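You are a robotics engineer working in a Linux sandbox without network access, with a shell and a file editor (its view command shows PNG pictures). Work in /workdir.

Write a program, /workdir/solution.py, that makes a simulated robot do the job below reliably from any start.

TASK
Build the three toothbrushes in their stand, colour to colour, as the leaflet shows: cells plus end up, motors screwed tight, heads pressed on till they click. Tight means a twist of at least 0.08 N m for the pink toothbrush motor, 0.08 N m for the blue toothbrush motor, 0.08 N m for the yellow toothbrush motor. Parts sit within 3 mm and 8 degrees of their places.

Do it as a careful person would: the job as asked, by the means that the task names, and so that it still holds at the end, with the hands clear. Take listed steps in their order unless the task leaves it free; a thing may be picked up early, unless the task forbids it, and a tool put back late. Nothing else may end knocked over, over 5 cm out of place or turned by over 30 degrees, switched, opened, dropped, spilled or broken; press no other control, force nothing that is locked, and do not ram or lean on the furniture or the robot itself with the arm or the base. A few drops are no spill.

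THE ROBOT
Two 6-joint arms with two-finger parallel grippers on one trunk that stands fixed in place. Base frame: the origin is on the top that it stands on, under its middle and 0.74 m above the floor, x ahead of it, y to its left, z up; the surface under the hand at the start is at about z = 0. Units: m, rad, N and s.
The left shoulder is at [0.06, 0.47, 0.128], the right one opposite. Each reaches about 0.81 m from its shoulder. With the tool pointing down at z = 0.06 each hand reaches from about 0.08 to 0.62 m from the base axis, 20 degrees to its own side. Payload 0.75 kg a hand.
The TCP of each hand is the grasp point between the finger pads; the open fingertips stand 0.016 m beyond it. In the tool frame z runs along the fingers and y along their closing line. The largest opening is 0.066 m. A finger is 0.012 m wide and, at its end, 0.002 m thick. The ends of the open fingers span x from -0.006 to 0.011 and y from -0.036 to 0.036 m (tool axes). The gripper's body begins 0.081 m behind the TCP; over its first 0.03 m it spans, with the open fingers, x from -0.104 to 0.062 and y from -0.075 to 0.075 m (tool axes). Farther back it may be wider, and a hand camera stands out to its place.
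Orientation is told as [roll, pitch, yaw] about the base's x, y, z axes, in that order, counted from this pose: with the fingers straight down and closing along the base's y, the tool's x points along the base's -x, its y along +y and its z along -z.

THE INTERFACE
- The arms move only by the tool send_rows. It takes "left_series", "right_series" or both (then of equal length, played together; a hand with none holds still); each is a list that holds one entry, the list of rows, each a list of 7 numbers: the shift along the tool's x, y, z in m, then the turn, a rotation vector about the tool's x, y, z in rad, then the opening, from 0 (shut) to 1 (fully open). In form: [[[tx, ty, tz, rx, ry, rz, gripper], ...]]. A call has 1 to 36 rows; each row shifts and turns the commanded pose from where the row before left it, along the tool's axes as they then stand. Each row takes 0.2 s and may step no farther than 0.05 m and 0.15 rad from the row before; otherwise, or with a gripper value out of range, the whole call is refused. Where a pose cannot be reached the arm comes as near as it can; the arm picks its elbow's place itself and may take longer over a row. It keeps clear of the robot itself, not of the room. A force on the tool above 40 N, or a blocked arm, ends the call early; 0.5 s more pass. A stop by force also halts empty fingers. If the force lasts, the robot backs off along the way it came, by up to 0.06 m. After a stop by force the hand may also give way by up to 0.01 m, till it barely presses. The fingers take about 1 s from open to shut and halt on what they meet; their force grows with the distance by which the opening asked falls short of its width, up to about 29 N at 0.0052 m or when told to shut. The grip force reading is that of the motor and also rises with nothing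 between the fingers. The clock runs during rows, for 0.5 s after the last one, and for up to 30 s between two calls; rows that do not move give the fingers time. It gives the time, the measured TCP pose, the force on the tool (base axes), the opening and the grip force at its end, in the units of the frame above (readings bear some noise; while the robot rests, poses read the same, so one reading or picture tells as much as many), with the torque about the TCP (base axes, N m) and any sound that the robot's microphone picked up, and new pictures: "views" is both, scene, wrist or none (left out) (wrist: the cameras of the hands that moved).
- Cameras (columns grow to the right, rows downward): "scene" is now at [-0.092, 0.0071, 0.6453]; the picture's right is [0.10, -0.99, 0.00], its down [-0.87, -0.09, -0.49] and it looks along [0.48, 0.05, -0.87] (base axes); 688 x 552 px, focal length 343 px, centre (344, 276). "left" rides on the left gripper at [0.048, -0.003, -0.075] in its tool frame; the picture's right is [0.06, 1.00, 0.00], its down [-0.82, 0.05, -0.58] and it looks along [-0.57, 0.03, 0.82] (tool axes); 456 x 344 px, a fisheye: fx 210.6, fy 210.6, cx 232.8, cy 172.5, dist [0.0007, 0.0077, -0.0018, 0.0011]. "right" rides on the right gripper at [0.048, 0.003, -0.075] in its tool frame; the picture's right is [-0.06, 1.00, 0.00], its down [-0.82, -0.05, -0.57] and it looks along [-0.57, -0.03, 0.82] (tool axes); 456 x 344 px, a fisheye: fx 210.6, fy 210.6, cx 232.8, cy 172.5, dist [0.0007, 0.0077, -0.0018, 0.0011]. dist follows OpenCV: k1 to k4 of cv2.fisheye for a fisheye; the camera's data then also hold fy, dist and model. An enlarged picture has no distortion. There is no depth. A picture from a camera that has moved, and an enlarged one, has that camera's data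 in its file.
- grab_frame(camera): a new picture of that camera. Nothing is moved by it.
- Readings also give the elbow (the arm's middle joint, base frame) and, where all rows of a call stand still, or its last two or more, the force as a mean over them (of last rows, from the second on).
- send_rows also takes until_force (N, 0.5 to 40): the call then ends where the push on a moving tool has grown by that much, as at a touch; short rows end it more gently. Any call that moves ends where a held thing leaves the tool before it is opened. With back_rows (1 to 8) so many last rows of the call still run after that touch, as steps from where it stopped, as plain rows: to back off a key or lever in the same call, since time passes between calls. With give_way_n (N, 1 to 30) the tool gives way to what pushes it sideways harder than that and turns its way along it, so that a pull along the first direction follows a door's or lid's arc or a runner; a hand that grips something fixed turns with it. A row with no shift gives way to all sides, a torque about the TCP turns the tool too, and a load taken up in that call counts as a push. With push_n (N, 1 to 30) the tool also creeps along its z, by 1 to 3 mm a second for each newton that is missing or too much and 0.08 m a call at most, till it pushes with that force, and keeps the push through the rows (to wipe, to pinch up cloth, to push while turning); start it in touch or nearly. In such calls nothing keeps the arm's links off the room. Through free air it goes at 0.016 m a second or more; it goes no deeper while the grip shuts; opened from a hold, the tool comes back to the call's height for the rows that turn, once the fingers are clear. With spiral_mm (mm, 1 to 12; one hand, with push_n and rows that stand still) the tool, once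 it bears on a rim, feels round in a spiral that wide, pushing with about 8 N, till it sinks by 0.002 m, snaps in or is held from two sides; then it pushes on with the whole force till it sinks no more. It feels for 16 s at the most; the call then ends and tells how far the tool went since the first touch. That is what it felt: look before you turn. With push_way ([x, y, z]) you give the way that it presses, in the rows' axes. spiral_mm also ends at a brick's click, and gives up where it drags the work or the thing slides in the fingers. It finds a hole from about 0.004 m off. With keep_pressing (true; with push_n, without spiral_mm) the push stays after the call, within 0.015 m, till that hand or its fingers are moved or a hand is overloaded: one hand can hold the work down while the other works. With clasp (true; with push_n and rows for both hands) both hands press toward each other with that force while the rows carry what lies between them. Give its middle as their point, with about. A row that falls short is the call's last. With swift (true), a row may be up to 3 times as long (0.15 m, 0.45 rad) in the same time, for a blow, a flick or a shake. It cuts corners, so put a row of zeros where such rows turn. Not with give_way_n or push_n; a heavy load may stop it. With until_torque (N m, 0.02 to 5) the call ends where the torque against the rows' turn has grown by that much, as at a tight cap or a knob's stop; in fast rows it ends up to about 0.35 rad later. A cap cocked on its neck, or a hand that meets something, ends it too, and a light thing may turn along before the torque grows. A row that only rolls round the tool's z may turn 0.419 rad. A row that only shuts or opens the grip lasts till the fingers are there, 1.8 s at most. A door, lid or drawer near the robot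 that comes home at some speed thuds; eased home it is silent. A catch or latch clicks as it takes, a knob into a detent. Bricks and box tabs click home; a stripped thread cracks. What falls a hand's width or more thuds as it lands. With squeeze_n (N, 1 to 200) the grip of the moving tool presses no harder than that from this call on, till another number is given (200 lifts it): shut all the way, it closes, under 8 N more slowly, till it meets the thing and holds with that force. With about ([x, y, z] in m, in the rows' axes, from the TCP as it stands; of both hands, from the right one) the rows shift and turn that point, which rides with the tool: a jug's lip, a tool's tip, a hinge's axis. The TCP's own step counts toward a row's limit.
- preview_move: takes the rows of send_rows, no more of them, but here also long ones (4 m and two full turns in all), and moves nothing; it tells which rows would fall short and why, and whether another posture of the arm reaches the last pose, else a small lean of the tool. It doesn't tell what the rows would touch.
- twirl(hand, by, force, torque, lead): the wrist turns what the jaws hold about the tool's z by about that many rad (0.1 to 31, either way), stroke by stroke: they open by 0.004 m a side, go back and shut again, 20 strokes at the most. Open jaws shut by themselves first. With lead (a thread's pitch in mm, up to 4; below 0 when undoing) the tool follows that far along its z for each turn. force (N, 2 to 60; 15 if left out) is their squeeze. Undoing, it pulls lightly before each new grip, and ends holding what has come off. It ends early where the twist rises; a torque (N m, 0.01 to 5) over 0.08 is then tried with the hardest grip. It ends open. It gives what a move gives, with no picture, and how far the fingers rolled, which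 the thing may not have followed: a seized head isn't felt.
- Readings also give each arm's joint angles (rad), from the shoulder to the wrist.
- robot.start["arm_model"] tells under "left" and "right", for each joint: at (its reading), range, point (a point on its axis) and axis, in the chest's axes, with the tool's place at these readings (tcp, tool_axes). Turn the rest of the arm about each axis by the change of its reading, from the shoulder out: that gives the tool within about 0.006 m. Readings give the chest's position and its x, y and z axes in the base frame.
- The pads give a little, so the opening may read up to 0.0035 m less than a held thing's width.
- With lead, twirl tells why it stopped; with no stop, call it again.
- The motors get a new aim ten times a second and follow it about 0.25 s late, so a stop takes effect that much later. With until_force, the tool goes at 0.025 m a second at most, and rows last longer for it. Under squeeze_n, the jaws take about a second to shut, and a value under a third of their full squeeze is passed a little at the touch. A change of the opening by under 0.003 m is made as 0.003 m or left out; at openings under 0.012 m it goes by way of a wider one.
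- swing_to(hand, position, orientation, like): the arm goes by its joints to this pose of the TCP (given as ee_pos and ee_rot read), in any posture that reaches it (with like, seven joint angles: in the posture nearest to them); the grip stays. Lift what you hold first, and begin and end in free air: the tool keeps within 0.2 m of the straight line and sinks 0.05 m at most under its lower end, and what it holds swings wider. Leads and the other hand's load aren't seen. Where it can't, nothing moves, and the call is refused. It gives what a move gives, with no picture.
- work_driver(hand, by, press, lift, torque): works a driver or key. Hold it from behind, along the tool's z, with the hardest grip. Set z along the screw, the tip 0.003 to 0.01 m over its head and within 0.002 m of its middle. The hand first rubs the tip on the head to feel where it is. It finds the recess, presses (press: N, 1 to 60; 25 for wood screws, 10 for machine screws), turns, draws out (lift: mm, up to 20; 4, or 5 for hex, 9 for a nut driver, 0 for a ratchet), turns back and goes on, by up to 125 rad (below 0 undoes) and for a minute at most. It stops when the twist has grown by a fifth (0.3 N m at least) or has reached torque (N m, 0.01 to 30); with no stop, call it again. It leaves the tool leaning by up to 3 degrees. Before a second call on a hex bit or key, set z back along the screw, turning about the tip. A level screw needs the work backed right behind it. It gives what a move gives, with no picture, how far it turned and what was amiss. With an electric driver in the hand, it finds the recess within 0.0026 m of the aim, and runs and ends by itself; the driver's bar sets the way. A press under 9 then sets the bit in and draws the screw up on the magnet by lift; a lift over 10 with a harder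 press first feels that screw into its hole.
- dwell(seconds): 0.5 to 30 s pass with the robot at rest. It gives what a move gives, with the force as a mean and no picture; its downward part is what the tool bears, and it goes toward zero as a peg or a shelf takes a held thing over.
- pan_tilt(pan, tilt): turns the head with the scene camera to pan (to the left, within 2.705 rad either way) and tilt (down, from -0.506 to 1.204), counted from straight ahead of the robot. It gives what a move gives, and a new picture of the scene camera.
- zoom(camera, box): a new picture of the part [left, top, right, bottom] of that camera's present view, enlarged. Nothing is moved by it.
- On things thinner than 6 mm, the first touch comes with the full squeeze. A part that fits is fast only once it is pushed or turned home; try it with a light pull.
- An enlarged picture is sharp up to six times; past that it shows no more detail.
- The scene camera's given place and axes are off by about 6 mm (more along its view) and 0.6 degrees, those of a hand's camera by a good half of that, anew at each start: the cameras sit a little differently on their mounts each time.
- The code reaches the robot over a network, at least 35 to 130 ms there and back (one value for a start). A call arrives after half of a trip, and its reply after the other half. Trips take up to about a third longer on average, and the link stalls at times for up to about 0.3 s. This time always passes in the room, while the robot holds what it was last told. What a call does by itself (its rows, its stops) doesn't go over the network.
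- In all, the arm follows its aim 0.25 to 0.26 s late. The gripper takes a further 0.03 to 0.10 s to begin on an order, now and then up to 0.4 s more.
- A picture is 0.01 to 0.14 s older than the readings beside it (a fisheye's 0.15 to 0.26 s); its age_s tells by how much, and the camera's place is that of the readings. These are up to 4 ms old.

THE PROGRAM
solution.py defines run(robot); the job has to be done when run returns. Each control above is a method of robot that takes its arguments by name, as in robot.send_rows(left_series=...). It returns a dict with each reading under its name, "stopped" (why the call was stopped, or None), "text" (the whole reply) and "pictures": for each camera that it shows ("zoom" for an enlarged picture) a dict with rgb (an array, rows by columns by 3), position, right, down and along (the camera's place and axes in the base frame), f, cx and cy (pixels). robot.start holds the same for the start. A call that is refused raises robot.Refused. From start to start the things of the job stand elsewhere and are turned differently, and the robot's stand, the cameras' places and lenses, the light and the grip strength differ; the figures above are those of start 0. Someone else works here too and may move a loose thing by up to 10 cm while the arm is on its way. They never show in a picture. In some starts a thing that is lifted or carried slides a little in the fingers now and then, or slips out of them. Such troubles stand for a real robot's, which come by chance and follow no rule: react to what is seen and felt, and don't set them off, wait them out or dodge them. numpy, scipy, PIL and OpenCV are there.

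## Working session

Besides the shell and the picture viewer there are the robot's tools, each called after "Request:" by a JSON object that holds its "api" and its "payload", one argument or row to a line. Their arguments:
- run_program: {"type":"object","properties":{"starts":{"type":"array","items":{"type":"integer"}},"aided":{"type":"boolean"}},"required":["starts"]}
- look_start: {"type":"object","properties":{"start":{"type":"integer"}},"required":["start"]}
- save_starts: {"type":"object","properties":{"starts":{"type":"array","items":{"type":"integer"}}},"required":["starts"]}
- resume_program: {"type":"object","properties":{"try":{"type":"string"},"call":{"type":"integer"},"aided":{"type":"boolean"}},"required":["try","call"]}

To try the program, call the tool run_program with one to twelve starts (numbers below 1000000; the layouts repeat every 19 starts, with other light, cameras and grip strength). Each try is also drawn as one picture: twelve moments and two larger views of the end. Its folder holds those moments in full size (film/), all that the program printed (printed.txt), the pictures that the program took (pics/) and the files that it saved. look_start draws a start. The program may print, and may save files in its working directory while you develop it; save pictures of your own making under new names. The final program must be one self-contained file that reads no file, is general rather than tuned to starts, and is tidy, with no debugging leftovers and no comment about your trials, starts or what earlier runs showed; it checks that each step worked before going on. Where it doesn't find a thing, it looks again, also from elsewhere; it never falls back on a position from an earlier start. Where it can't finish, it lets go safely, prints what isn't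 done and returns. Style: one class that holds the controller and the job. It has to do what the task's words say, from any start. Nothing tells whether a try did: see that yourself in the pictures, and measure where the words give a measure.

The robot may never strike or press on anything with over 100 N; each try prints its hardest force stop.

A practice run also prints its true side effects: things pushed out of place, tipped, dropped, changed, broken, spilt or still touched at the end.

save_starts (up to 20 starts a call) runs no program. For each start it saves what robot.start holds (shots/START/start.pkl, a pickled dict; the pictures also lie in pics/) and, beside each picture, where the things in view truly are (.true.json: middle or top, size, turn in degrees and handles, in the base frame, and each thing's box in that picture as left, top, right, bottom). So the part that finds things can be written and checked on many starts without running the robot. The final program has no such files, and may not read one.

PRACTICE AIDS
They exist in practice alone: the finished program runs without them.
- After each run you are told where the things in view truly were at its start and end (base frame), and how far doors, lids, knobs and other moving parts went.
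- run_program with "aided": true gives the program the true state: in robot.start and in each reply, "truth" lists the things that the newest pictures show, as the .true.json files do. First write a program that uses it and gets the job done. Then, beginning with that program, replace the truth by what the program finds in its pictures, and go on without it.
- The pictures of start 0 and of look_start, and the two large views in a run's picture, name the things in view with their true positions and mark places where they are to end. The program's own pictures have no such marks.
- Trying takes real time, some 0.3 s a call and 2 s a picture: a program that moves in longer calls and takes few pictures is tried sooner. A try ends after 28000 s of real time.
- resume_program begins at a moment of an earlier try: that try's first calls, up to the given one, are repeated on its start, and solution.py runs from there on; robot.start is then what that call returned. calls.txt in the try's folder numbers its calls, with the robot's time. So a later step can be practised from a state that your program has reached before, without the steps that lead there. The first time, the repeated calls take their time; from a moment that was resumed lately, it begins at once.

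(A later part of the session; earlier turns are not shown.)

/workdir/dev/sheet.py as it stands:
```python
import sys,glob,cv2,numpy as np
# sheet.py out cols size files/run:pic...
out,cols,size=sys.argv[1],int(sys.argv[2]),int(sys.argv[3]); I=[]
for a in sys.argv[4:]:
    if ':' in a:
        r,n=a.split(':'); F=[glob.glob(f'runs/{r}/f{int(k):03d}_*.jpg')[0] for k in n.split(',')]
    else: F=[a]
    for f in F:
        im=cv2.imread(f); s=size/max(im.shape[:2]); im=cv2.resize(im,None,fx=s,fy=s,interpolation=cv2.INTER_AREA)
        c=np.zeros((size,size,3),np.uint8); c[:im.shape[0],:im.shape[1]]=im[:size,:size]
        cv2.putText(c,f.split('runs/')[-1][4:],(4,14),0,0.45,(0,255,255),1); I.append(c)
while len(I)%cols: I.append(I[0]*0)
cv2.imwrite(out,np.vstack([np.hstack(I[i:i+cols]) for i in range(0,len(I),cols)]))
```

View /workdir/v/a.png

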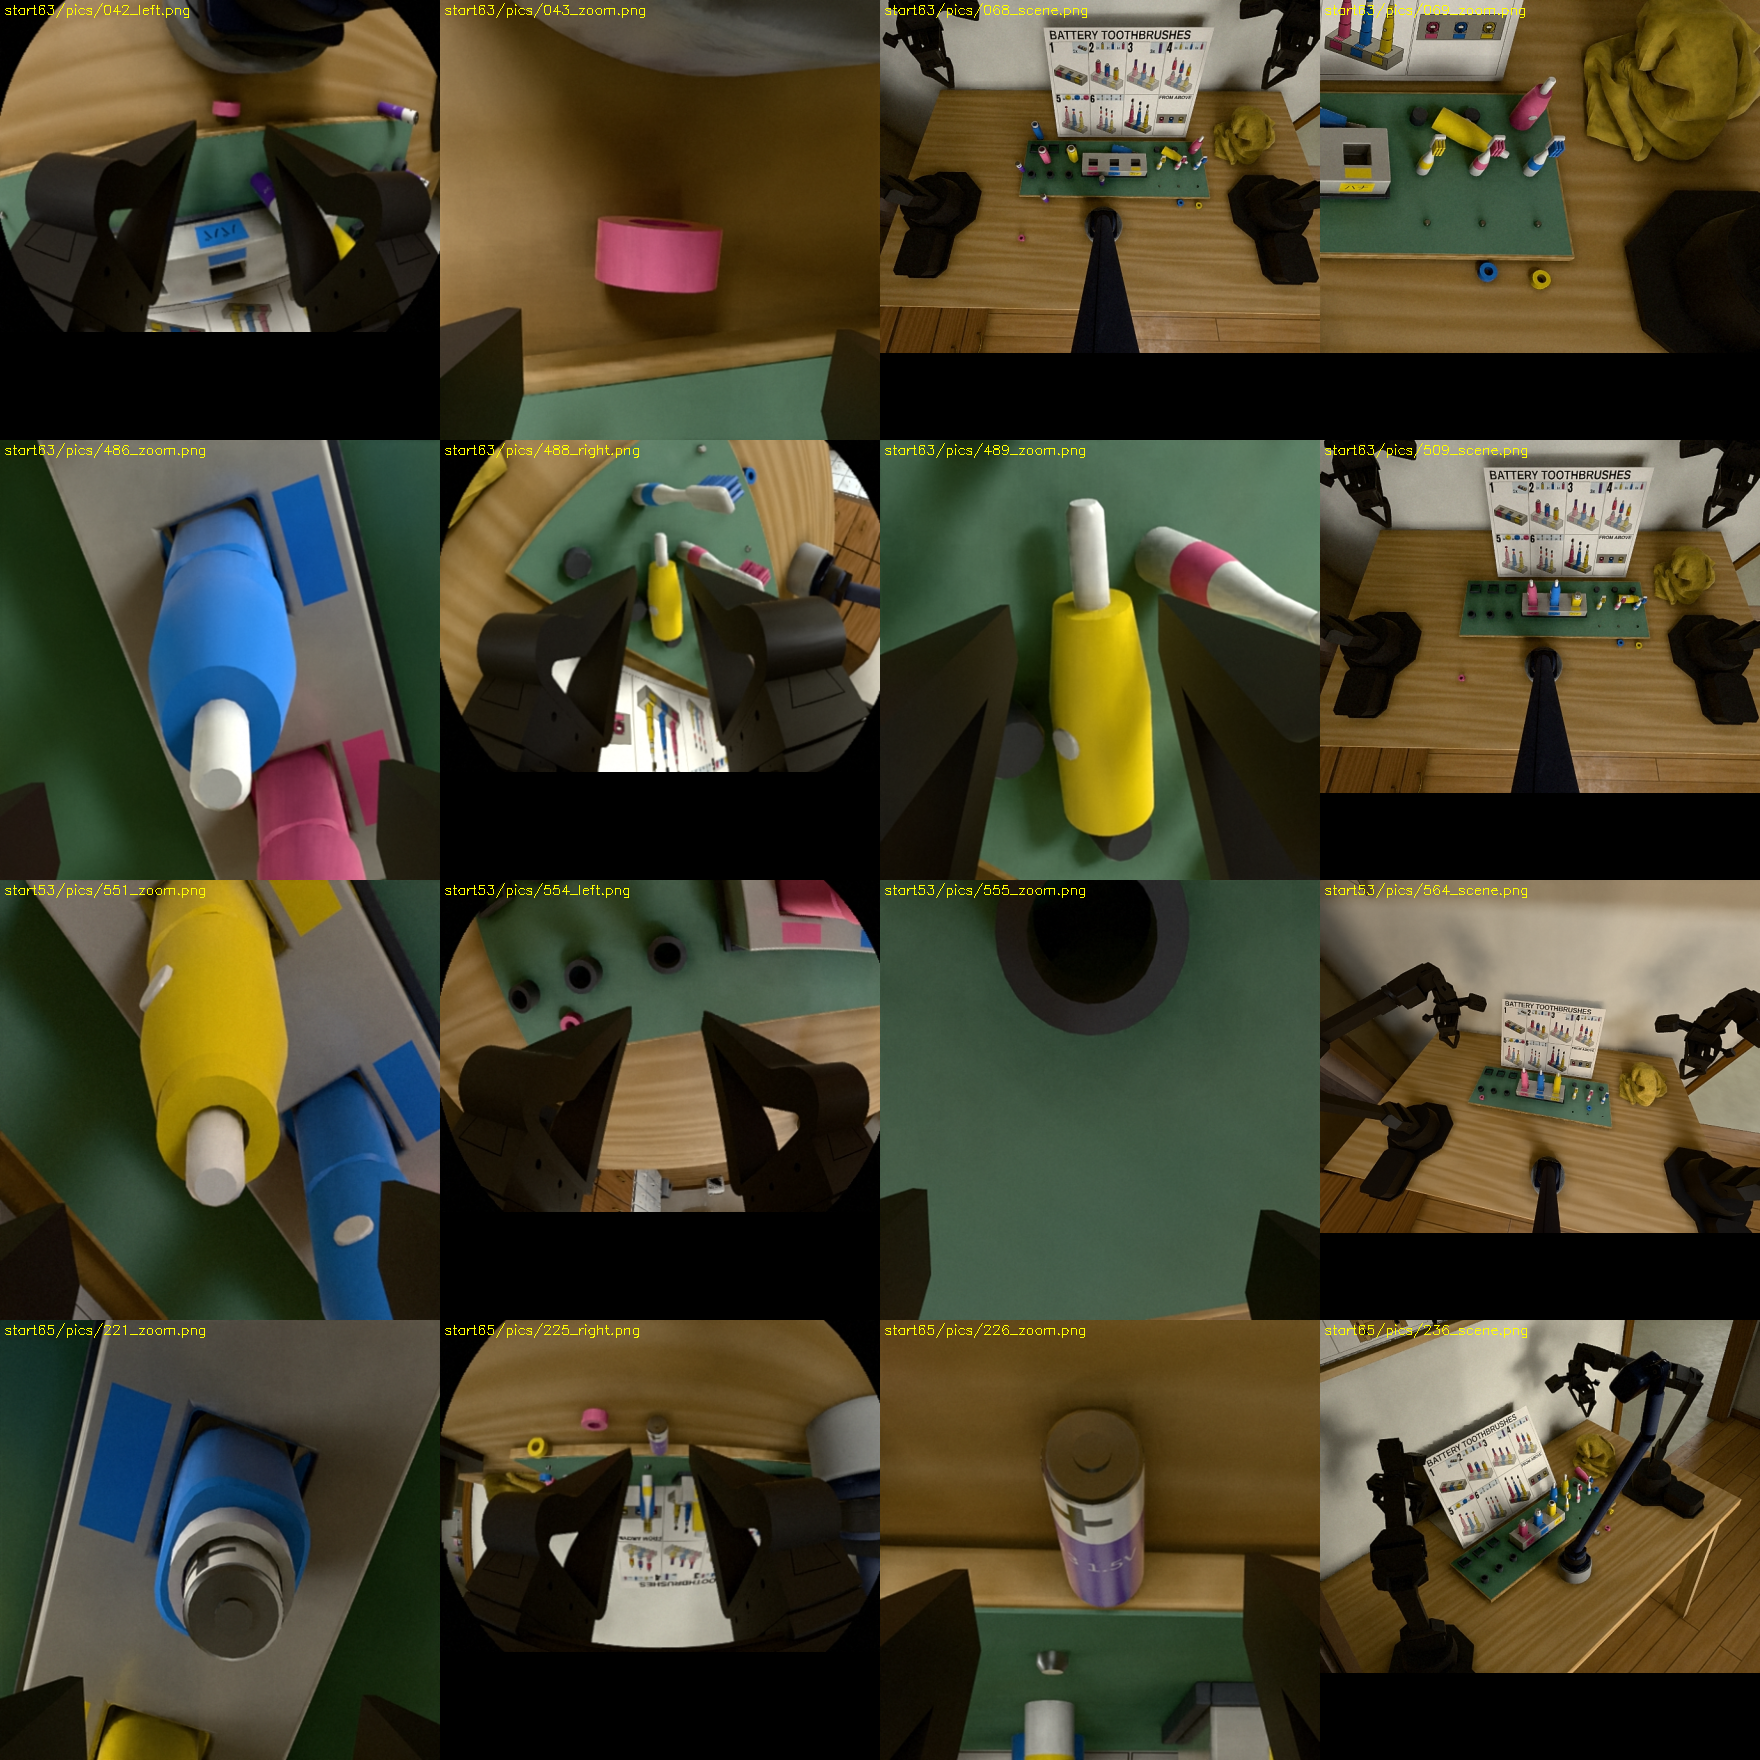

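```bash
cd /workdir && grep -n "def " solution.py | sed -n 1,200p | awk '{printf "%s ", $0; if (NR%2==0) print ""}' | cut -c1-230
```

```text
24:def frame(position=(0, 0, 0), axes=np.eye(3)): 30:def rotation(vector): 
34:def inverse(pose): 38:def apply(pose, points): 
42:def norm(vectors): 46:def unit(vectors): 
50:def cross(a, b): 54:def angle_between(a, b): 
58:def turn_onto(a, b): 63:def shifted(pose, shift): 
67:def nudged(pose, step): 72:def offset(pose, reference): 
78:def lever(arm): 83:def flattened(pose): 
87:def lattice(*ranges): 91:def ramp(value, zero, one): 
99:def solid(points, colour, beyond=ANY): 111:def mark(corners, facing, colour, beyond): 
118:def circle(radius, height, at=(0, 0), sides=24): 123:def rounded_square(half_x, half_y, height, power): 
129:def rectangle(xs, ys, height): 133:def lathe(profile, colour, beyond=ANY, at=(0, 0)): 
137:def block(xs, ys, zs, colour, beyond=ANY, bevel=0.0): 143:def moved(shape, pose): 
149:def silhouette(shape, eye): 157:def hidden_by(shapes, eye, points, slack=0.0005): 
186:def board_shapes(): 201:def part_shapes(kind, colour): 
264:def make_part(kind, colour): 269:def corners(part, pose): 
273:def equal_poses(part): 280:def ring_pose(pose, like): 
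286:def over_pocket(pocket, height): 290:def over_handle(part): 
295:def ground(points): 300:def grounded(part, pose): 
307:def standing(spots): 314:def lying(form, spots, heading): 
333:def colour_shares(rgb): 339:    def band(a, b, c, d): 
352:def white_gains(rgb): 360:def told_pose(picture): 
366:def make_view(picture, gains, pose): 374:def project(view, points): 
385:def rays(view, pixels): 396:def in_picture(view, pixels, margin=3): 
401:def covered(view, points, covers): 409:def outline(view, shapes, pose, covers, spacing): 
433:def find_edges(view, rows, pose, reach, lenience): 466:def fit(views, shapes, start, spread, reaches=(12, 6, 3, 2), covers=(), spacing=5, lenience=0.0): 
502:def fit_near(view, shapes, start, spread, reaches, covers, lenience): 530:def tool_reading(reply, name): 
535:def make_arm(start, name): 550:def turns(axis, angles): 
556:def links(arm, joints): 573:def solve_joints(arm, tools): 
580:    def corner(near, far): 590:def lead(arm, joints): 
596:def rows_to(arm, aim): 604:def joint_errors(arm, joints, errors): 
609:def base_pose(arm, errors): 614:def true_joints(arm): 
618:def read_joints(arm, joints): 623:def tool_pose(arm, joints=None): 
627:def joints_for(arm, tools): 631:def eye_pose(arm, errors): 
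636:def camera_pose(arm, errors): 641:def forget_local_errors(arm): 
652:def error_slopes(arm, seen_pose): 659:def learn_errors(arm, slopes, found, information): 
678:def finger_section(z): 684:def finger_shapes(opening, up_to=-0.081): 
689:def hand_balls(opening): 704:def load_balls(part, held): 
711:def prism(pose, half, corner=0.0): 717:def post(pose, radius, low, high): 
721:def part_obstacles(form, pose): 725:def motor_pegs(): 
729:def fixed_obstacles(): 740:def robot_obstacles(arms): 
750:def gaps(points, radii, obstacles, most=0.03): 768:def arm_balls(arm, joints, balls): 
776:def clearance(arm, joints, balls, obstacles): 780:def foot_room(arm, joints): 
787:def slack(arm, joints, leeway=0.0): 796:def straight(start, end, step=0.01): 
803:def swing(start, end): 808:def raised(arm, joints, height): 
823:def rest_joints(arm): 829:def point_slopes(arm, point): 
835:def foot_slopes(arm): 839:def foot_height(arm): 
843:def hover_joints(arm, pose, height): 850:def least_jog(effects, miss): 
862:def way_choices(arm, start, goal): 878:def find_way(arm, start, goal, balls, obstacles): 
900:def vantage(arm, target, distance, heading, obstacles): 912:def grasp_pose(height, aside, depth, lean, roll, spin): 
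919:def all_grasps(kind): 937:def likeness(poses, pose, turn, shift): 
942:def rate_stations(arm, tools, opening, backoff, lift, obstacles, grace=0.0): 973:def rate_grasps(arm, part, pose, obstacles, lift=0.03, wanted=True): 
985:def roomy_opening(arm, tool, width, obstacles): 994:def spun(costs): 
999:def best_move(arm, part, goal, costs, fits, pocket=None): 1008:def rate_seating(arm, part, pocket, obstacles): 
1014:def plan_direct(arms, part, pockets, obstacles): 1026:def free_poses(part, obstacles): 
1032:    def free(pose): 1041:def detour_cost(part): 
1046:def plan_detour(arms, part, pockets, now, later, limit): 1053:    def rate(arm, pose, obstacles, other_end, most): 
1072:def plan_aside(arm, obstacles): 1098:def probes(*groups): 
1105:def board_probes(): 1112:def leaflet_probes(): 
1119:def part_probes(part): 1132:def pixels_on(view, covers): 
1141:def weigh_colours(views, mats=((MAT, frame()),)): 1151:def blank(views, covers): 
1157:def blank_patches(views, covers, colour): 1164:def support(views, points, colours): 
1173:def likeliest(views, probe, poses, count, apart): 1184:def flat_poses(xs, ys, yaws): 
1191:def shows_board(found): 1195:def find_board(view): 
1205:def find_leaflet(views): 1212:def coloured_spots(views, colour, spots, heights): 
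1218:def find_clutter(views): 1232:def heap_crown(heaps): 
1239:def resting_poses(part, spots): 1250:def pose_spread(part, pose, shift, height, tilt, turn): 
1260:def stack_spread(pose, height, lean): 1266:def lookalikes(part, pose): 
1276:def find_candidates(views, part, spots, covers, count, apart): 1287:def stem_saturations(view, top, radius, covers): 
1298:def shows_inside(view, pocket): 1304:def best_fit(fits): 
1317:    def __init__(self, robot): 1328:    def note(self, reply): 
1335:    def known_parts(self, without=()): 1338:    def obstacles(self, without=()): 
1343:    def align_aim(self, arm): 1351:    def send(self, arm, rows): 
1358:    def rows_along(self, arm, start, way, pace): 1374:    def follow(self, arm, legs, pace=0.035, still=0, trim=True): 
1389:    def slide(self, arm, tool, pace=0.015, **options): 1392:    def jog(self, arm, turns): 
1397:    def home_in(self, arm, point, target, weights, within): 1413:    def settle(self, arm, tool, within=0.0005): 
1417:    def line_up(self, arm, mouth, height, within=0.0004): 1424:    def sink(self, arm, height): 
1429:    def rise(self, arm, height, still=0): 1433:    def set_grip(self, arm, opening): 
1437:    def travel(self, arm, goal, still=0): 1452:    def may_reach(self, arm, tool, backoff): 
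1466:    def park(self, arm): 1472:    def enlarge(self, camera, view, points, least=45, most=110): 
1480:    def grab(self, camera): 1484:    def locate_board(self): 
1507:    def snap(self, arm, *details): 1513:    def pose_views(self, arm, views): 
1518:    def part_covers(self, without=()): 1521:    def look(self, arm, *details): 
1543:    def calibrate_eye(self, arm): 1559:    def measure_load(self, arm, view): 
1577:    def stack(self, pocket): 1580:    def measure_stack(self, view, pocket): 
1588:    def refit(self, part, view, spread, least): 1600:    def go_to_see(self, arm, target, distance, heading=0.0): 
1607:    def hand_views(self, arm, y): 1613:    def find_surroundings(self, views): 
1630:    def find_parts(self, views, wanted, spots, rounds): 1650:    def overlaps(self, part, pose): 
1658:    def survey(self): 1679:    def inspect(self, arm, part): 
1691:    def come_near(self, move): 1702:    def take(self, move): 
1729:    def hold_at(self, arm, pose): 1735:    def lower(self, arm, goal, forces): 
1749:    def let_go(self, arm): 1755:    def set_down(self, move): 
1766:    def look_at_joint(self, arm, pocket): 1775:    def find_mouth(self, arm, pocket): 
1783:    def has_caught(self, arm, pocket, entered): 1792:    def check_room(self, arm, pose): 
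1799:    def approach(self, arm, goal, pocket, aside): 1816:    def enter(self, arm, level): 
1825:    def push_home(self, arm, goal): 1836:    def seat(self, move): 
1861:    def confirm(self, arm, part, pocket, headings): 1878:    def screw(self, motor): 
1916:    def open_pockets(self, part): 1920:    def obstacles_later(self, part): 
1929:    def direct_move(self, part): 1934:    def widen_choice(self, part): 
1943:    def best_order(self, parts): 1956:    def detour(self, move): 
1962:    def choose_move(self, kind): 1982:    def prepare(self): 
```

```bash
cd /workdir && sed -n 1790,2070p solution.py
```

```text
        return np.percentile(seen, 10) > 0.3 if len(seen) > 12 else entered

    def check_room(self, arm, pose):
        """Makes sure that the hand, as it now holds the part, can bring it to this pose."""
        joints = joints_for(arm, self.hold_at(arm, pose)[None])
        room = clearance(arm, joints, hand_balls(arm.load.width + 0.003), self.obstacles())
        if room[0] < -0.005 or slack(arm, joints)[0] < -0.07:
            raise RuntimeError(f'the {arm.load.part.name} has slid too far in the fingers')

    def approach(self, arm, goal, pocket, aside):
        """Lines the held part up just over its mouth, to which the goal is moved; tells whether that worked."""
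        form = arm.load.part.form
        for _ in range(3):
            goal[:3, 3] = self.find_mouth(arm, pocket) + aside
            self.check_room(arm, shifted(goal, (form.seat - form.mouth) * Z))
            joints = hover_joints(arm, goal, form.rim + 0.012)
            if np.abs(joints - true_joints(arm)).max() < 0.06:
                break
            self.follow(arm, [joints[None]], 0.015, still=2)
        self.follow(arm, [hover_joints(arm, goal, form.rim + 0.005)[None]], 0.015)
        if form.rim > form.mouth:
            if not self.line_up(arm, goal[:3, 3], form.rim + 0.005, 0.001):
                return False
            self.sink(arm, form.mouth + 0.005)
        return self.line_up(arm, goal[:3, 3], form.mouth + 0.005)

    def enter(self, arm, level):
        """Sinks the held part lightly; tells whether it has gone in past a rim at this level."""
        depth = level - arm.load.part.form.entry
        for harder in (0.0015, 0.003, 0.004):
            self.sink(arm, depth - harder)
            if foot_height(arm) < depth:
                return True
        return False

    def push_home(self, arm, goal):
        """Takes the held part from its mouth down to its seat, a head till it clicks; tells whether it got there."""
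        part = arm.load.part
        seat = shifted(goal, (part.form.seat - goal[2, 3]) * Z)
        if part.kind != 'head':
            self.lower(arm, seat, [0, 3, 6])
            return foot_height(arm) < part.form.seat + 0.008
        self.lower(arm, shifted(seat, -0.004 * Z), range(3, 25, 3))
        return self.clicked or (self.measure_load(arm, self.look(arm, corners(part, seat))[-1])
                                and foot_height(arm) < part.form.home + 0.001)

    def seat(self, move):
        """Brings the held part to its pocket and into its seat, feeling round for the mouth if it does not go in."""
        arm, part, form = move.arm, move.part, move.part.form
        turn = frame(axes=rotation(HEAD_TURN * Z * (part.kind == 'head')))
        goal = shifted(move.goal, (form.mouth - form.seat) * Z) @ turn
        self.travel(arm, hover_joints(arm, goal, form.rim + 0.012), still=2)
        level = form.mouth
        for aside in 0.0012 * np.array([0 * X, 0 * X, X, Y, -X, -Y, 0 * X, X + Y, -X - Y, X - Y, Y - X]):
            self.clicked = False
            if self.approach(arm, goal, move.pocket, aside):
                entered, stop = self.enter(arm, level), foot_height(arm)
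                if part.kind == 'motor' or part.kind == 'head' and not entered:
                    entered = self.has_caught(arm, move.pocket, entered)
                if entered and self.push_home(arm, goal):
                    break
                level = np.clip(stop, level, form.mouth + 0.002)
            self.rise(arm, max(form.rim + 0.008 - foot_height(arm), 0.001))
            self.follow(arm, [hover_joints(arm, goal, form.rim + 0.012)[None]], 0.015, still=2)
        else:
            raise RuntimeError(f'the {part.name} does not go in')
        self.clicked = False
        self.let_go(arm)
        if not self.confirm(arm, part, move.pocket, (None, 0.8, -0.8)):
            raise RuntimeError(f'the {part.name} is not in its seat')

    def confirm(self, arm, part, pocket, headings):
        """Whether the part is seen in its seat in this pocket from one of the headings; None stands for from here."""
        seat = over_pocket(pocket, part.form.seat if part.kind == 'motor' else part.form.home)
        for heading in headings:
            part.pose, part.pocket = seat, pocket
            if heading is not None and not self.go_to_see(arm, seat[:3, 3], 0.2, heading):
                continue
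            view = self.look(arm, corners(part, seat))[-1]
            if part.kind == 'cell' and shows_inside(view, pocket):
                break
            seen = self.refit(part, view, stack_spread(seat, 0.002, 0.01), 0.35)
            if seen and norm((part.pose - seat)[:3, 3]) < 0.003:
                part.pose, part.done = seat, part.kind != 'motor'
                return True
        part.pose, part.pocket = seat, None
        return False

    def screw(self, motor):
        """Turns the motor down on its handle, a few strokes at a time, till the twist tells that it is tight."""
        grasps = np.array([frame((TWIRL_HEIGHT + FINGERTIP) * Z, rotation(spin * Z) @ TOOL_DOWN) for spin in SPINS])
        tools, back, tight = frame(motor.pose[:3, 3]) @ grasps, frame(-0.055 * Z), False
        costs = [rate_stations(arm, tools, TWIRL_OPENING, np.full(len(tools), 0.055), 0, self.obstacles([motor]))
                 + np.abs(joints_for(arm, tools)[:, 5]) / 10 for arm in self.arms]
        number, spin = np.unravel_index(np.argmin(costs), np.shape(costs))
        arm, tool = self.arms[number], tools[spin]
        arm.grip = TWIRL_OPENING / FULL_OPENING
        self.travel(arm, joints_for(arm, tool @ back), still=2)
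        for _ in range(8):
            motor.pose = over_pocket(motor.pocket, motor.pose[2, 3])
            view = self.look(arm, corners(motor, motor.pose))[-1]
            if not self.refit(motor, view, stack_spread(motor.pose, 0.002, 0.01), 0.4):
                raise RuntimeError(f'the {motor.name} is not seen on its handle')
            if tight and motor.pose[2, 3] < motor.form.home + 0.0025:
                motor.pose, motor.done = over_pocket(motor.pocket, motor.form.home), True
                return
            tool = frame(apply(motor.pose, TWIRL_HEIGHT * Z) + FINGERTIP * Z, tool[:3, :3])
            self.slide(arm, tool @ frame(-0.035 * Z))
            self.slide(arm, tool)
            self.home_in(arm, np.zeros(3), tool[:3, 3], np.diag([1, 1, 0.3]), 0.0008)
            if tight:
                self.robot.twirl(hand=arm.name, by=-2, force=15, lead=-THREAD_PITCH)
            reply = self.note(self.robot.twirl(hand=arm.name, by=7, force=15, torque=TIGHT_TWIST, lead=THREAD_PITCH))
            tight = 'twist' in (reply['stopped'] or '')
            sunk = reply['fingers rolled'] * THREAD_PITCH / 2000 / np.pi
            motor.pose[2, 3] = max(motor.pose[2, 3] - sunk, motor.form.home)
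            arm.way, arm.grip = np.zeros(6), min(arm.opening / FULL_OPENING, 1)
            arm.aim = arm.read + lead(arm, arm.read) + arm.trim
            self.rise(arm, 0.055)
            self.align_aim(arm)
            arm.grip = TWIRL_OPENING / FULL_OPENING
            self.follow(arm, [swing(true_joints(arm), joints_for(arm, tool @ back))], still=2)
        raise RuntimeError(f'the {motor.name} does not come tight')

    # Deciding --------------------------------------------------------------------------------------------------------

    def open_pockets(self, part):
        filled = [other.pocket for other in self.parts if other.kind == part.kind]
        return [pocket for pocket in POCKET_Y if pocket not in filled and part.colour in (pocket, PURPLE)]

    def obstacles_later(self, part):
        """What may be in the part's way when its turn comes: the steps before it and its own in the other pockets."""
        earlier = KINDS[:KINDS.index(part.kind)]
        seats = [(kind, pocket) for pocket in POCKET_Y
                 for kind in earlier + [part.kind] * (part.colour not in (pocket, PURPLE))]
        return (self.obstacles([part] + [other for other in self.parts if other.kind in earlier])
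                + [piece for kind, pocket in seats
                   for piece in part_obstacles(FORMS[kind], over_pocket(pocket, FORMS[kind].home))])

    def direct_move(self, part):
        """The cheapest move that seats the part now, and what seating it costs with or without a detour."""
        move, taking = plan_direct(self.arms, part, self.open_pockets(part), self.obstacles([part]))
        return move, min(move.cost, taking + detour_cost(part) + 2, 30)

    def widen_choice(self, part):
        """Describes an awkward part by that of its equal poses which offers the best grasp."""
        poses, costs = equal_poses(part), []
        for part.pose in poses:
            costs.append(self.direct_move(part)[1])
            if costs[0] < EASY_COST:
                break
        part.pose = poses[np.argmin(costs)]

    def best_order(self, parts):
        """The cost of seating the parts in their best order, and the first move of that order."""
        best = Record(cost=np.inf if parts else 0, move=None)
        for part in parts:
            move, cost = self.direct_move(part)
            pose, part.pose, part.pocket = part.pose, over_pocket(move.pocket, part.form.home), move.pocket
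            rest = self.best_order([other for other in parts if other is not part])
            part.pose, part.pocket = pose, None
            cost = cost ** 2 + 0.95 * rest.cost
            if cost < best.cost:
                best = Record(cost=cost, move=move)
        return best

    def detour(self, move):
        """A cheaper move for the same part by way of a free place, or None."""
        part = move.part
        return plan_detour(self.arms, part, self.open_pockets(part), self.obstacles([part]), self.obstacles_later(part),
                           min(move.cost - 0.3, 15))

    def choose_move(self, kind):
        """The next move of this step, or None. A part that the work would shut in is first laid out in the open."""
        loose = [part for part in self.known_parts() if part.pocket is None]
        for part in loose:
            self.widen_choice(part)
            if part.kind != kind:
                move, taking = plan_direct(self.arms, part, self.open_pockets(part), self.obstacles_later(part))
                now = self.obstacles([part])
                if move.cost > EASY_COST and any(rate_grasps(arm, part, part.pose, now).min() < taking - 0.3
                                                 for arm in self.arms):
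                    move = self.detour(move)
                    if move:
                        return move
        move = self.best_order([part for part in loose if part.kind == kind]).move
        if move and move.cost > EASY_COST:
            move = self.detour(move) or move
        return move if move and np.isfinite(move.cost) else None

    # The job ---------------------------------------------------------------------------------------------------------

    def prepare(self):
        for arm in self.arms:
            self.align_aim(arm)
            self.calibrate_eye(arm)
        for arm in self.arms:
            self.follow(arm, [swing(true_joints(arm), rest_joints(arm))], still=2)

    def look_closer(self, kind):
        """Measures the loose parts of this kind from near by."""
        for part in self.known_parts():
            if part.kind == kind and part.pocket is None:
                arm = self.arms[int(part.pose[1, 3] < 0)]
                if self.go_to_see(arm, apply(part.pose, part.form.length / 2 * Z), 0.2):
                    self.inspect(arm, part)

    def look_in_seats(self, kind):
        """Looks whether a part of this kind that is found nowhere else has got into its seat."""
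        for part in self.parts:
            for pocket in self.open_pockets(part) if part.kind == kind and part.pose is None else ():
                if self.confirm(self.arms[pocket == YELLOW], part, pocket, (0, 0.8)):
                    return
                part.pose = None
        raise RuntimeError(f'no {kind} is found within reach')

    def advance(self):
        """Does the next thing that the leaflet's first unfinished step needs."""
        for part in self.parts:
            if part.kind == 'motor' and part.pocket is not None and not part.done:
                self.screw(part)
                return
        kind = next(part.kind for part in self.parts if not part.done)
        move = self.choose_move(kind)
        if move is None:
            self.look_closer(kind)
            move = self.choose_move(kind)
        if move is None:
            self.look_in_seats(kind)
            return
        stations = [move.part.pose @ move.grasp, move.goal @ move.grasp]
        if not all(self.may_reach(move.arm, tool, move.backoff) for tool in stations):
            return
        move.arm.shunned += stations
        if self.come_near(move) and self.take(move):
            (self.set_down if move.pocket is None else self.seat)(move)
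        del move.arm.shunned[-2:]

    def clear_hands(self):
        """Lifts both hands out of the work, sets down what they hold and parks them."""
        for arm in self.arms:
            if arm.load and arm.opening < arm.load.width - 0.006:
                arm.load = None
            if not arm.load:
                self.set_grip(arm, arm.opening + 0.006)
            arm.trim, height = np.zeros(6), foot_height(arm) if arm.load else tool_pose(arm)[2, 3]
            if height < 0.25:
                self.rise(arm, 0.25 - height)
            self.align_aim(arm)
        for arm in self.arms:
            if arm.load:
                self.set_down(plan_aside(arm, self.obstacles()))
        for arm in self.arms:
            self.park(arm)

    def attempt(self, *actions):
        """Does the actions in turn; tells whether they all went through."""
        try:
            for action in actions:
                action()
        except (RuntimeError, ValueError, self.robot.Refused) as trouble:
            print(f'Trouble: {trouble}')
            return False
        return True

    def build(self):
        """Works through the leaflet. After any trouble the hands are cleared and the work is looked over anew."""
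        going, troubles = self.attempt(self.prepare, self.survey), 0
        for _ in range(MOST_STEPS):
            troubles += not going
            if troubles > MOST_TROUBLES or all(part.done for part in self.parts):
                break
            going = self.attempt(self.advance) if going else self.attempt(self.clear_hands, self.survey)
        if not (going and self.attempt(*(partial(self.park, arm) for arm in self.arms))):
            self.attempt(self.clear_hands)
        undone = [part.name for part in self.parts if not part.done]
        print('Not done: ' + ', '.join(undone) if undone else 'All three toothbrushes are built.')


def run(robot):
    ToothbrushBuilder(robot).build()
```

```bash
cd /workdir && ls runs/032_start65/pics | sed -n 1,12p; ls runs/032_start65/pics | wc -l; cat runs/032_start65/pics/221_zoom.json; echo; cat runs/032_start65/pics/220_left.json; echo; grep -c . runs/032_start65/calls.txt; awk '{print $4}' runs/032_start65/calls.txt | sort | uniq -c; grep -n twirl runs/032_start65/calls.txt
```

```text
000_left.json
000_left.png
000_right.json
000_right.png
000_scene.json
000_scene.png
002_left.json
002_left.png
003_zoom.json
003_zoom.png
005_right.json
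005_right.png
350
{"position": [0.165, 0.0108, 0.2272], "right": [0.9241, 0.3816, 0.0196], "down": [0.308, -0.7742, 0.553], "along": [0.2262, -0.505, -0.833], "f": 925.2, "cx": 252.4, "cy": 546.0, "age_s": 0.239}
{"position": [0.165, 0.0108, 0.2272], "right": [0.9241, 0.3816, 0.0196], "down": [0.308, -0.7742, 0.553], "along": [0.2262, -0.505, -0.833], "f": 210.6, "cx": 232.8, "cy": 172.5, "fy": 210.6, "dist": [0.0007, 0.0077, -0.0018, 0.0011], "model": "fisheye", "age_s": 0.256}
672
     82 grab_frame
      1 preview_move
    471 send_rows
     16 swing_to
     12 twirl
     90 zoom
312:312 470.9 s twirl
320:320 536.6 s twirl
328:328 575.8 s twirl
337:337 599.8 s twirl
379:379 685.3 s twirl
388:388 729.3 s twirl
397:397 772.5 s twirl
406:406 810.0 s twirl
450:450 881.9 s twirl
458:458 926.8 s twirl
469:469 966.0 s twirl
477:477 989.7 s twirl
```

```bash
cd /workdir && cat > dev/w3.py <<'EOF'
"""the hand's views of the stand that follow a view of a held cell"""
import sys,glob,os,cv2,numpy as np
def purple(p):
    h=cv2.cvtColor(cv2.imread(p),cv2.COLOR_BGR2HSV)
    return ((h[...,0]>120)&(h[...,0]<145)&(h[...,1]>90)&(h[...,2]>30)).mean()
def grey(p):
    h=cv2.cvtColor(cv2.imread(p),cv2.COLOR_BGR2HSV)
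    return ((h[...,1]<70)&(h[...,2]>55)).mean()
for run in sys.argv[1:]:
    P=sorted(glob.glob(f'/workdir/runs/{run}/pics/*.png'))
    groups=[];
    for p in P:
        if p.endswith('_zoom.png'):
            if groups: groups[-1].append(p)
        else: groups.append([p])
    groups=[g for g in groups if len(g)>1 and 'scene' not in g[0]]
    out=[]
    for a,b in zip(groups,groups[1:]):
        if max(purple(z) for z in a[1:])>0.004 and len(b)==2 and purple(b[1])<0.004 and grey(b[1])>0.12 and a[0][-8:]==b[0][-8:]: out.append(b[1])
    print(' '.join(os.path.relpath(p,'/workdir') for p in out))
EOF
python3 dev/w3.py $(for k in 45 52 53 56 58 62 63 64 65 68 71 73; do echo 032_start$k; done) > v/cells.txt; awk '{print NF}' v/cells.txt | xargs; python3 dev/sheet.py v/a.png 9 220 $(cat v/cells.txt)
```

```text
2 3 3 2 3 4 3 2 3 2 5 3
```

View /workdir/v/a.png

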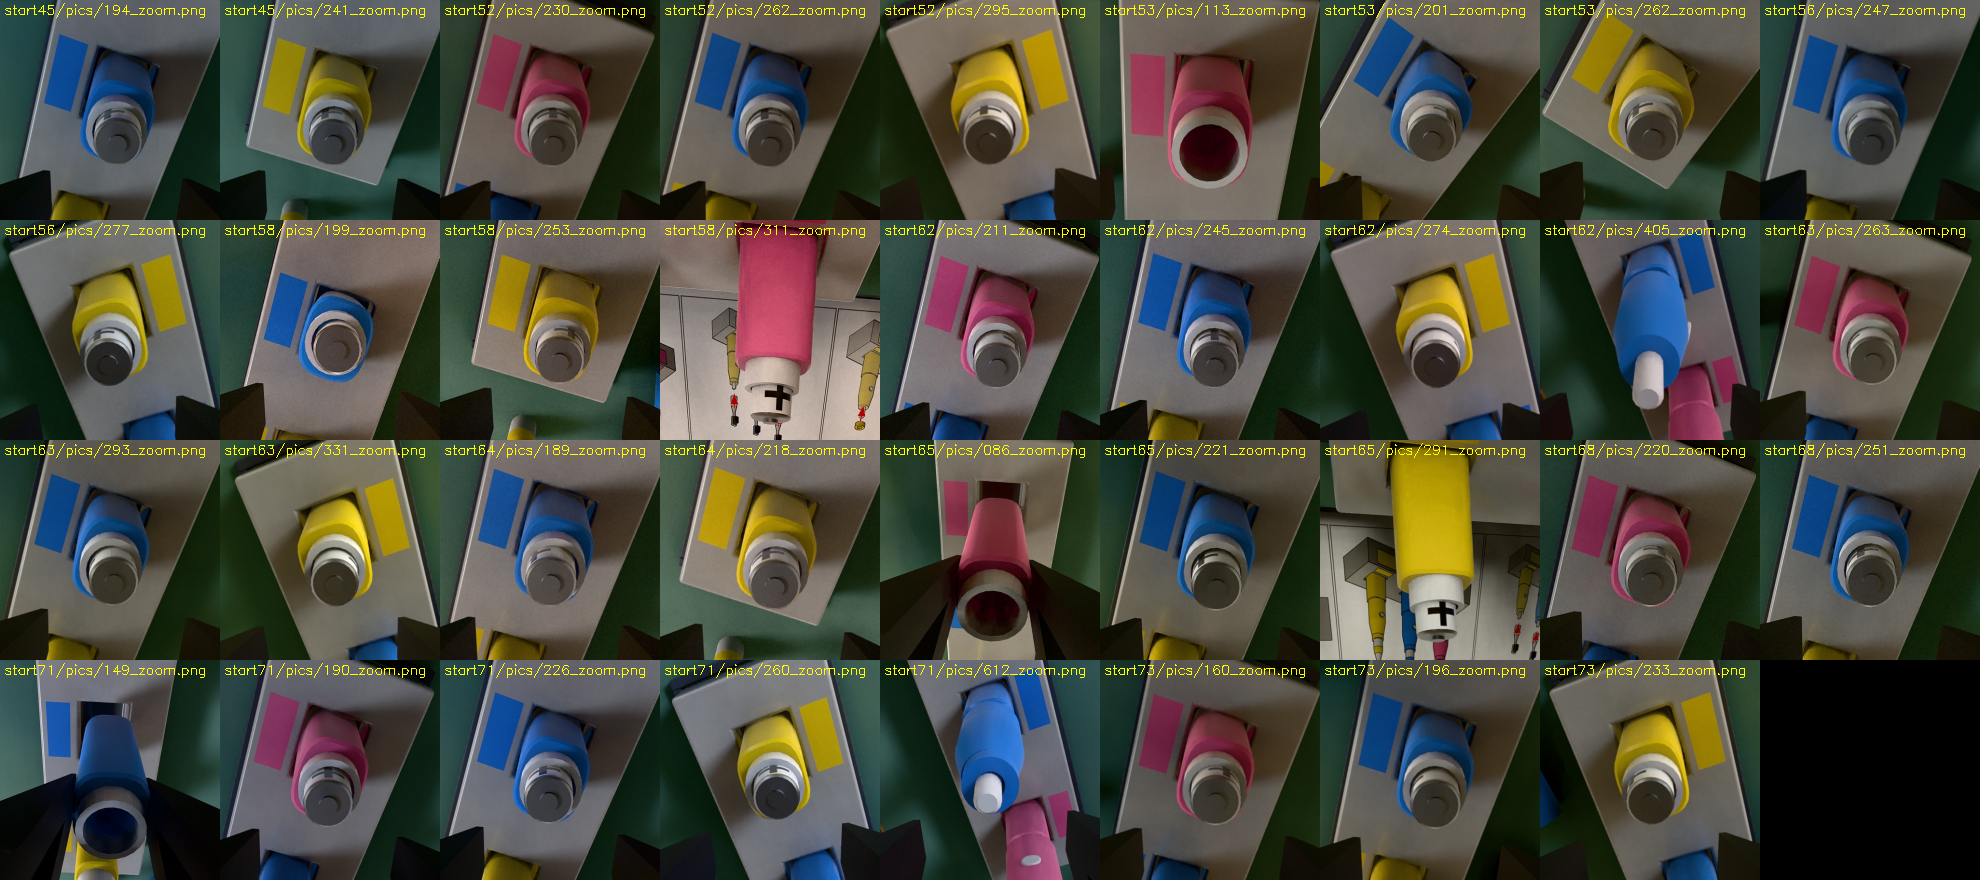

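```bash
cd /workdir && sed -e 's/purple(b\[1\])<0.004 and grey(b\[1\])>0.12/purple(b[1])<0.1 and grey(b[1])>0.05/; s/>0.004 and len/>0.001 and len/' dev/w3.py > dev/w4.py && python3 dev/w4.py $(for k in 45 53 56 64 65 68; do echo 032_start$k; done) | tr ' ' '\n' | grep -vxFf <(tr ' ' '\n' < v/cells.txt) > v/cells2.txt; wc -l v/cells2.txt; python3 dev/sheet.py v/a.png 10 190 $(head -70 v/cells2.txt)
```

```text
28 v/cells2.txt
```

View /workdir/v/a.png

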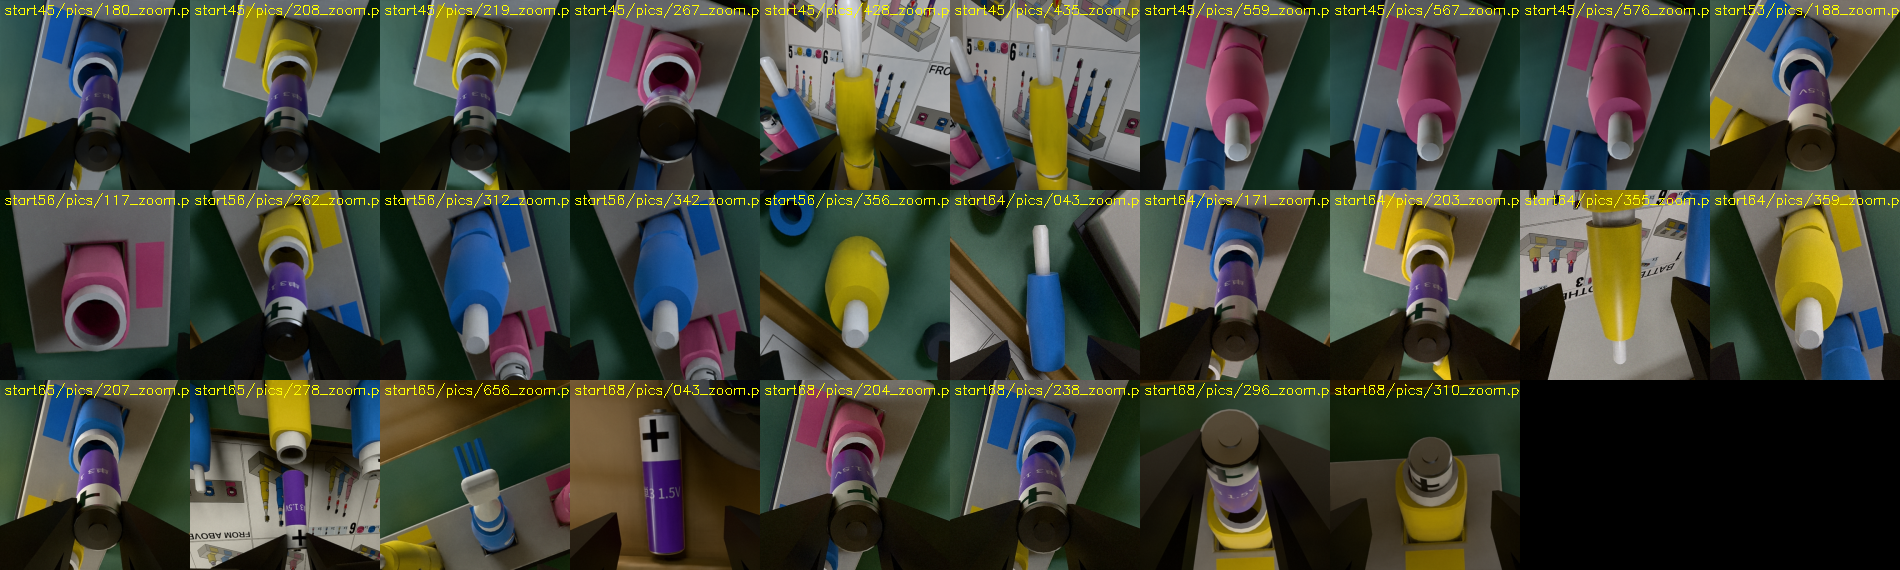

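```bash
cd /workdir && python3 - <<'EOF'
import glob,os,subprocess
R={53:[(140,186),(263,330)],64:[(120,170),(219,290)],65:[(150,206)],45:[(268,290)],56:[(190,232)]}
F=[p for k,rs in R.items() for p in sorted(glob.glob(f'runs/032_start{k}/pics/*_zoom.png')) if any(a<=int(os.path.basename(p)[:3])<=b for a,b in rs)]
print(len(F)); subprocess.run(['python3','dev/sheet.py','v/a.png','10','190']+F)
EOF
```

```text
37
```

View /workdir/v/a.png

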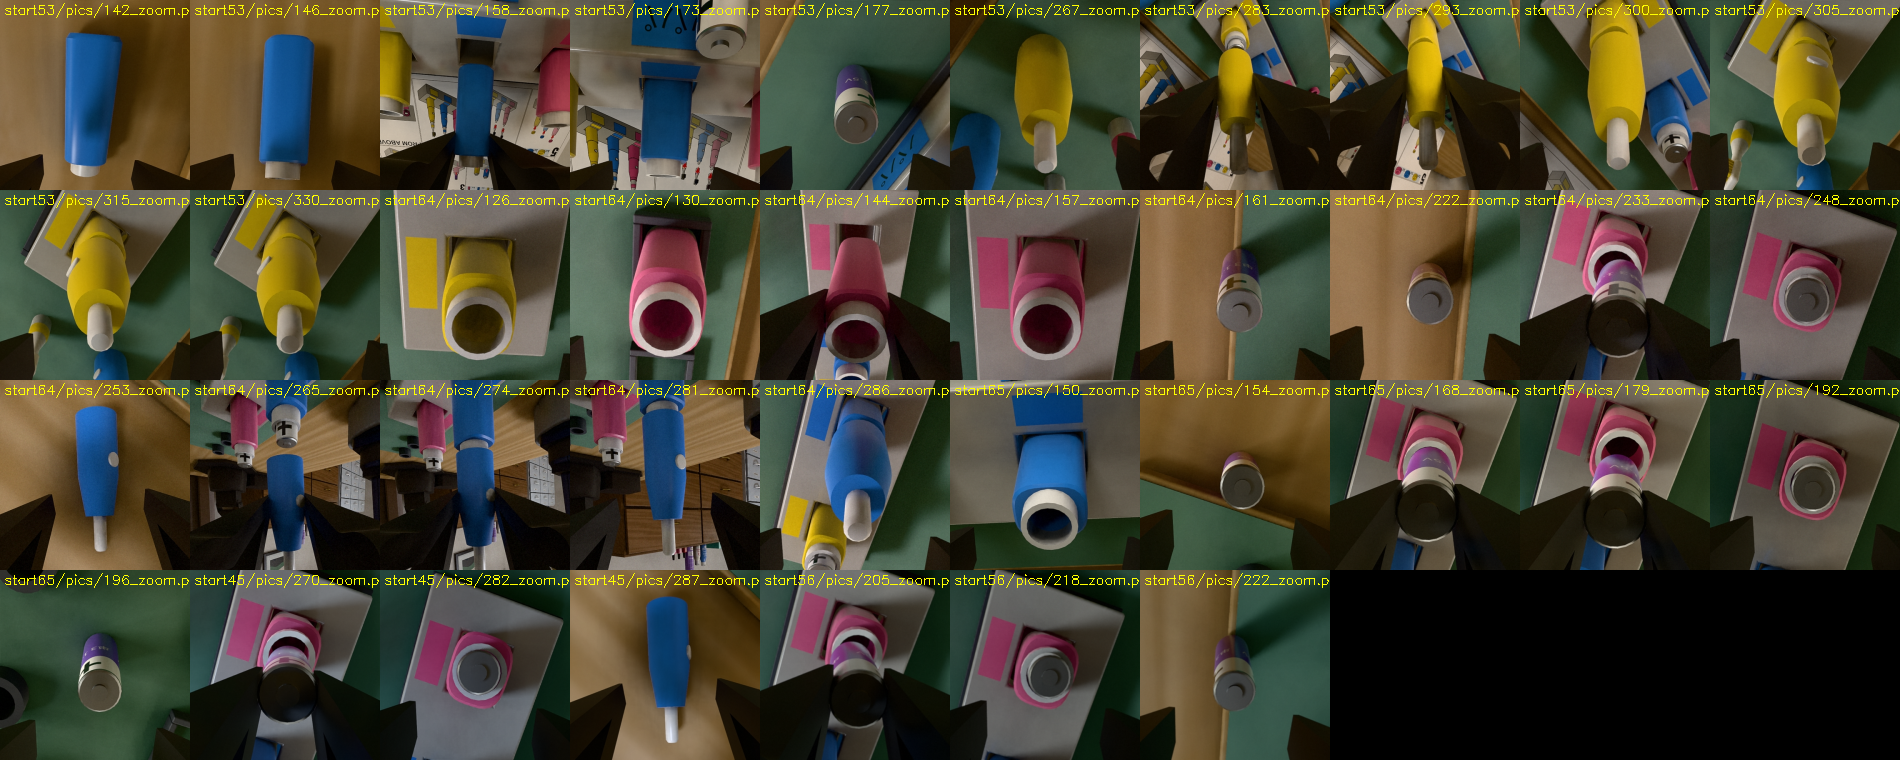

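```bash
cd /workdir && ls runs/032_start53/film | xargs; python3 - <<'EOF'
import glob,os,subprocess
F=[p for p in sorted(glob.glob('runs/032_start53/pics/*_zoom.png')) if 202<=int(os.path.basename(p)[:3])<=240]
subprocess.run(['python3','dev/sheet.py','v/b.png','5','260']+F)
import cv2
print(cv2.imread('runs/032_start53/film.png').shape)
EOF
```

```text
00_0s.png 01_17s.png 02_74s.png 03_116s.png 04_180s.png 05_232s.png 06_339s.png 07_469s.png 08_829s.png 09_1068s.png 10_1355s.png 11_1440s.png
(1000, 1280, 3)
```

View /workdir/v/b.png

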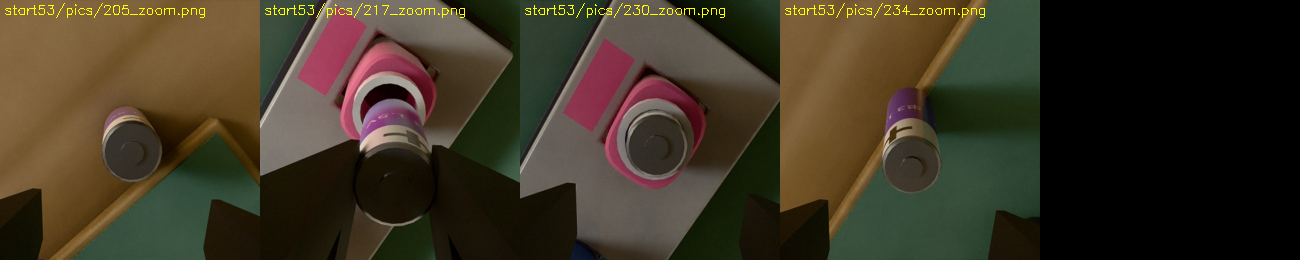

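View /workdir/runs/032_start63/film.png

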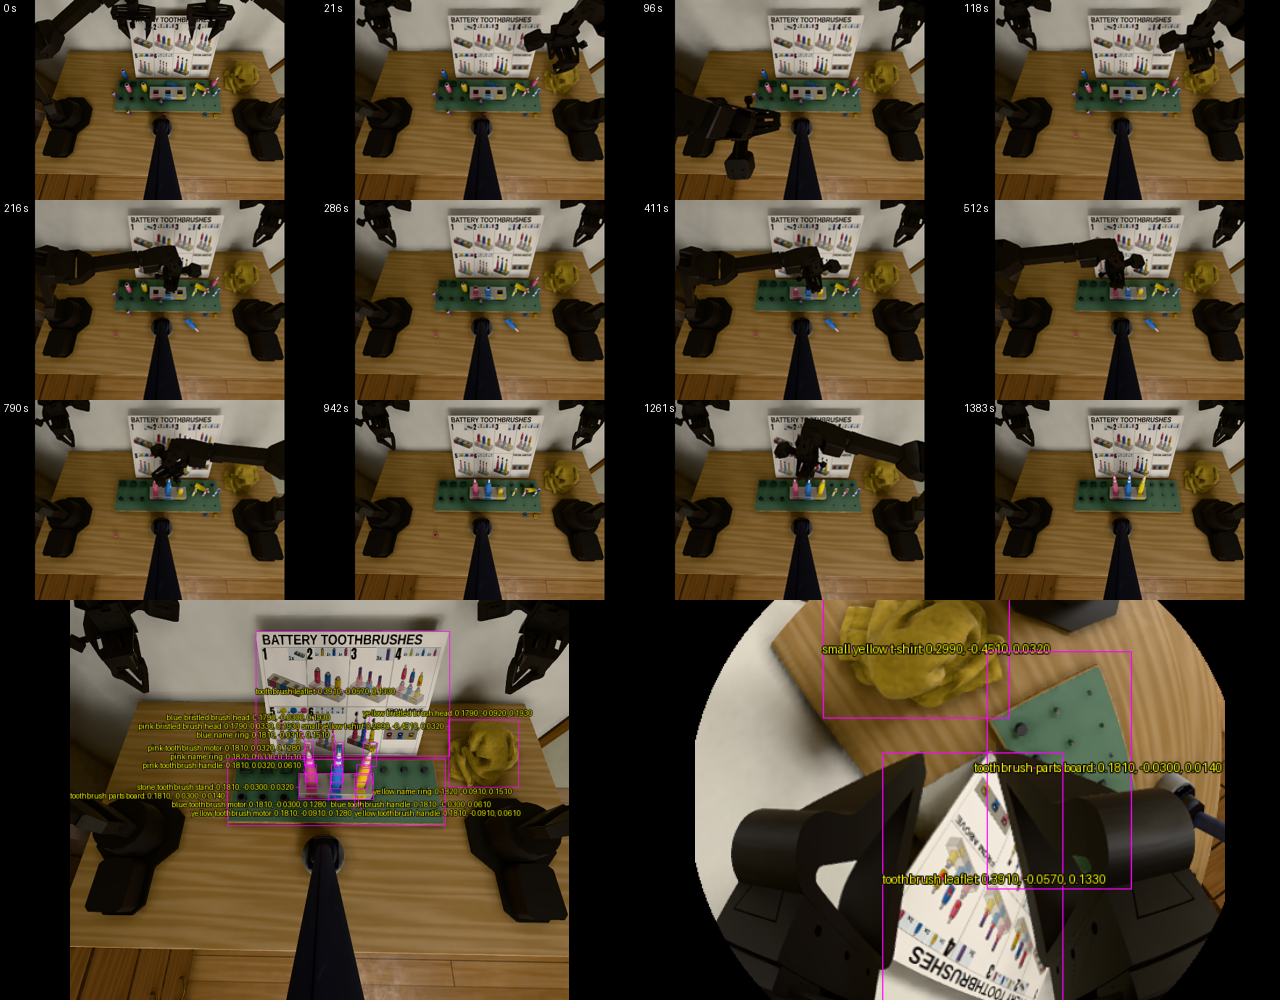

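```bash
cd /workdir && python3 dev/sheet.py v/a.png 4 480 $(for k in 45 52 53 56 58 62 63 64 65 68 71 73; do ls runs/032_start$k/film/11_*; done); for k in 45 52 53 56 58 62 63 64 65 68 71 73; do cmp solution.py runs/032_start$k/solution.py; done; grep -nE "open\(|truth|pickle|imwrite|np\.load|np\.save|TODO" solution.py; grep -c "^class " solution.py; python3 -m py_compile solution.py && echo ok
```

```text
1
ok
```

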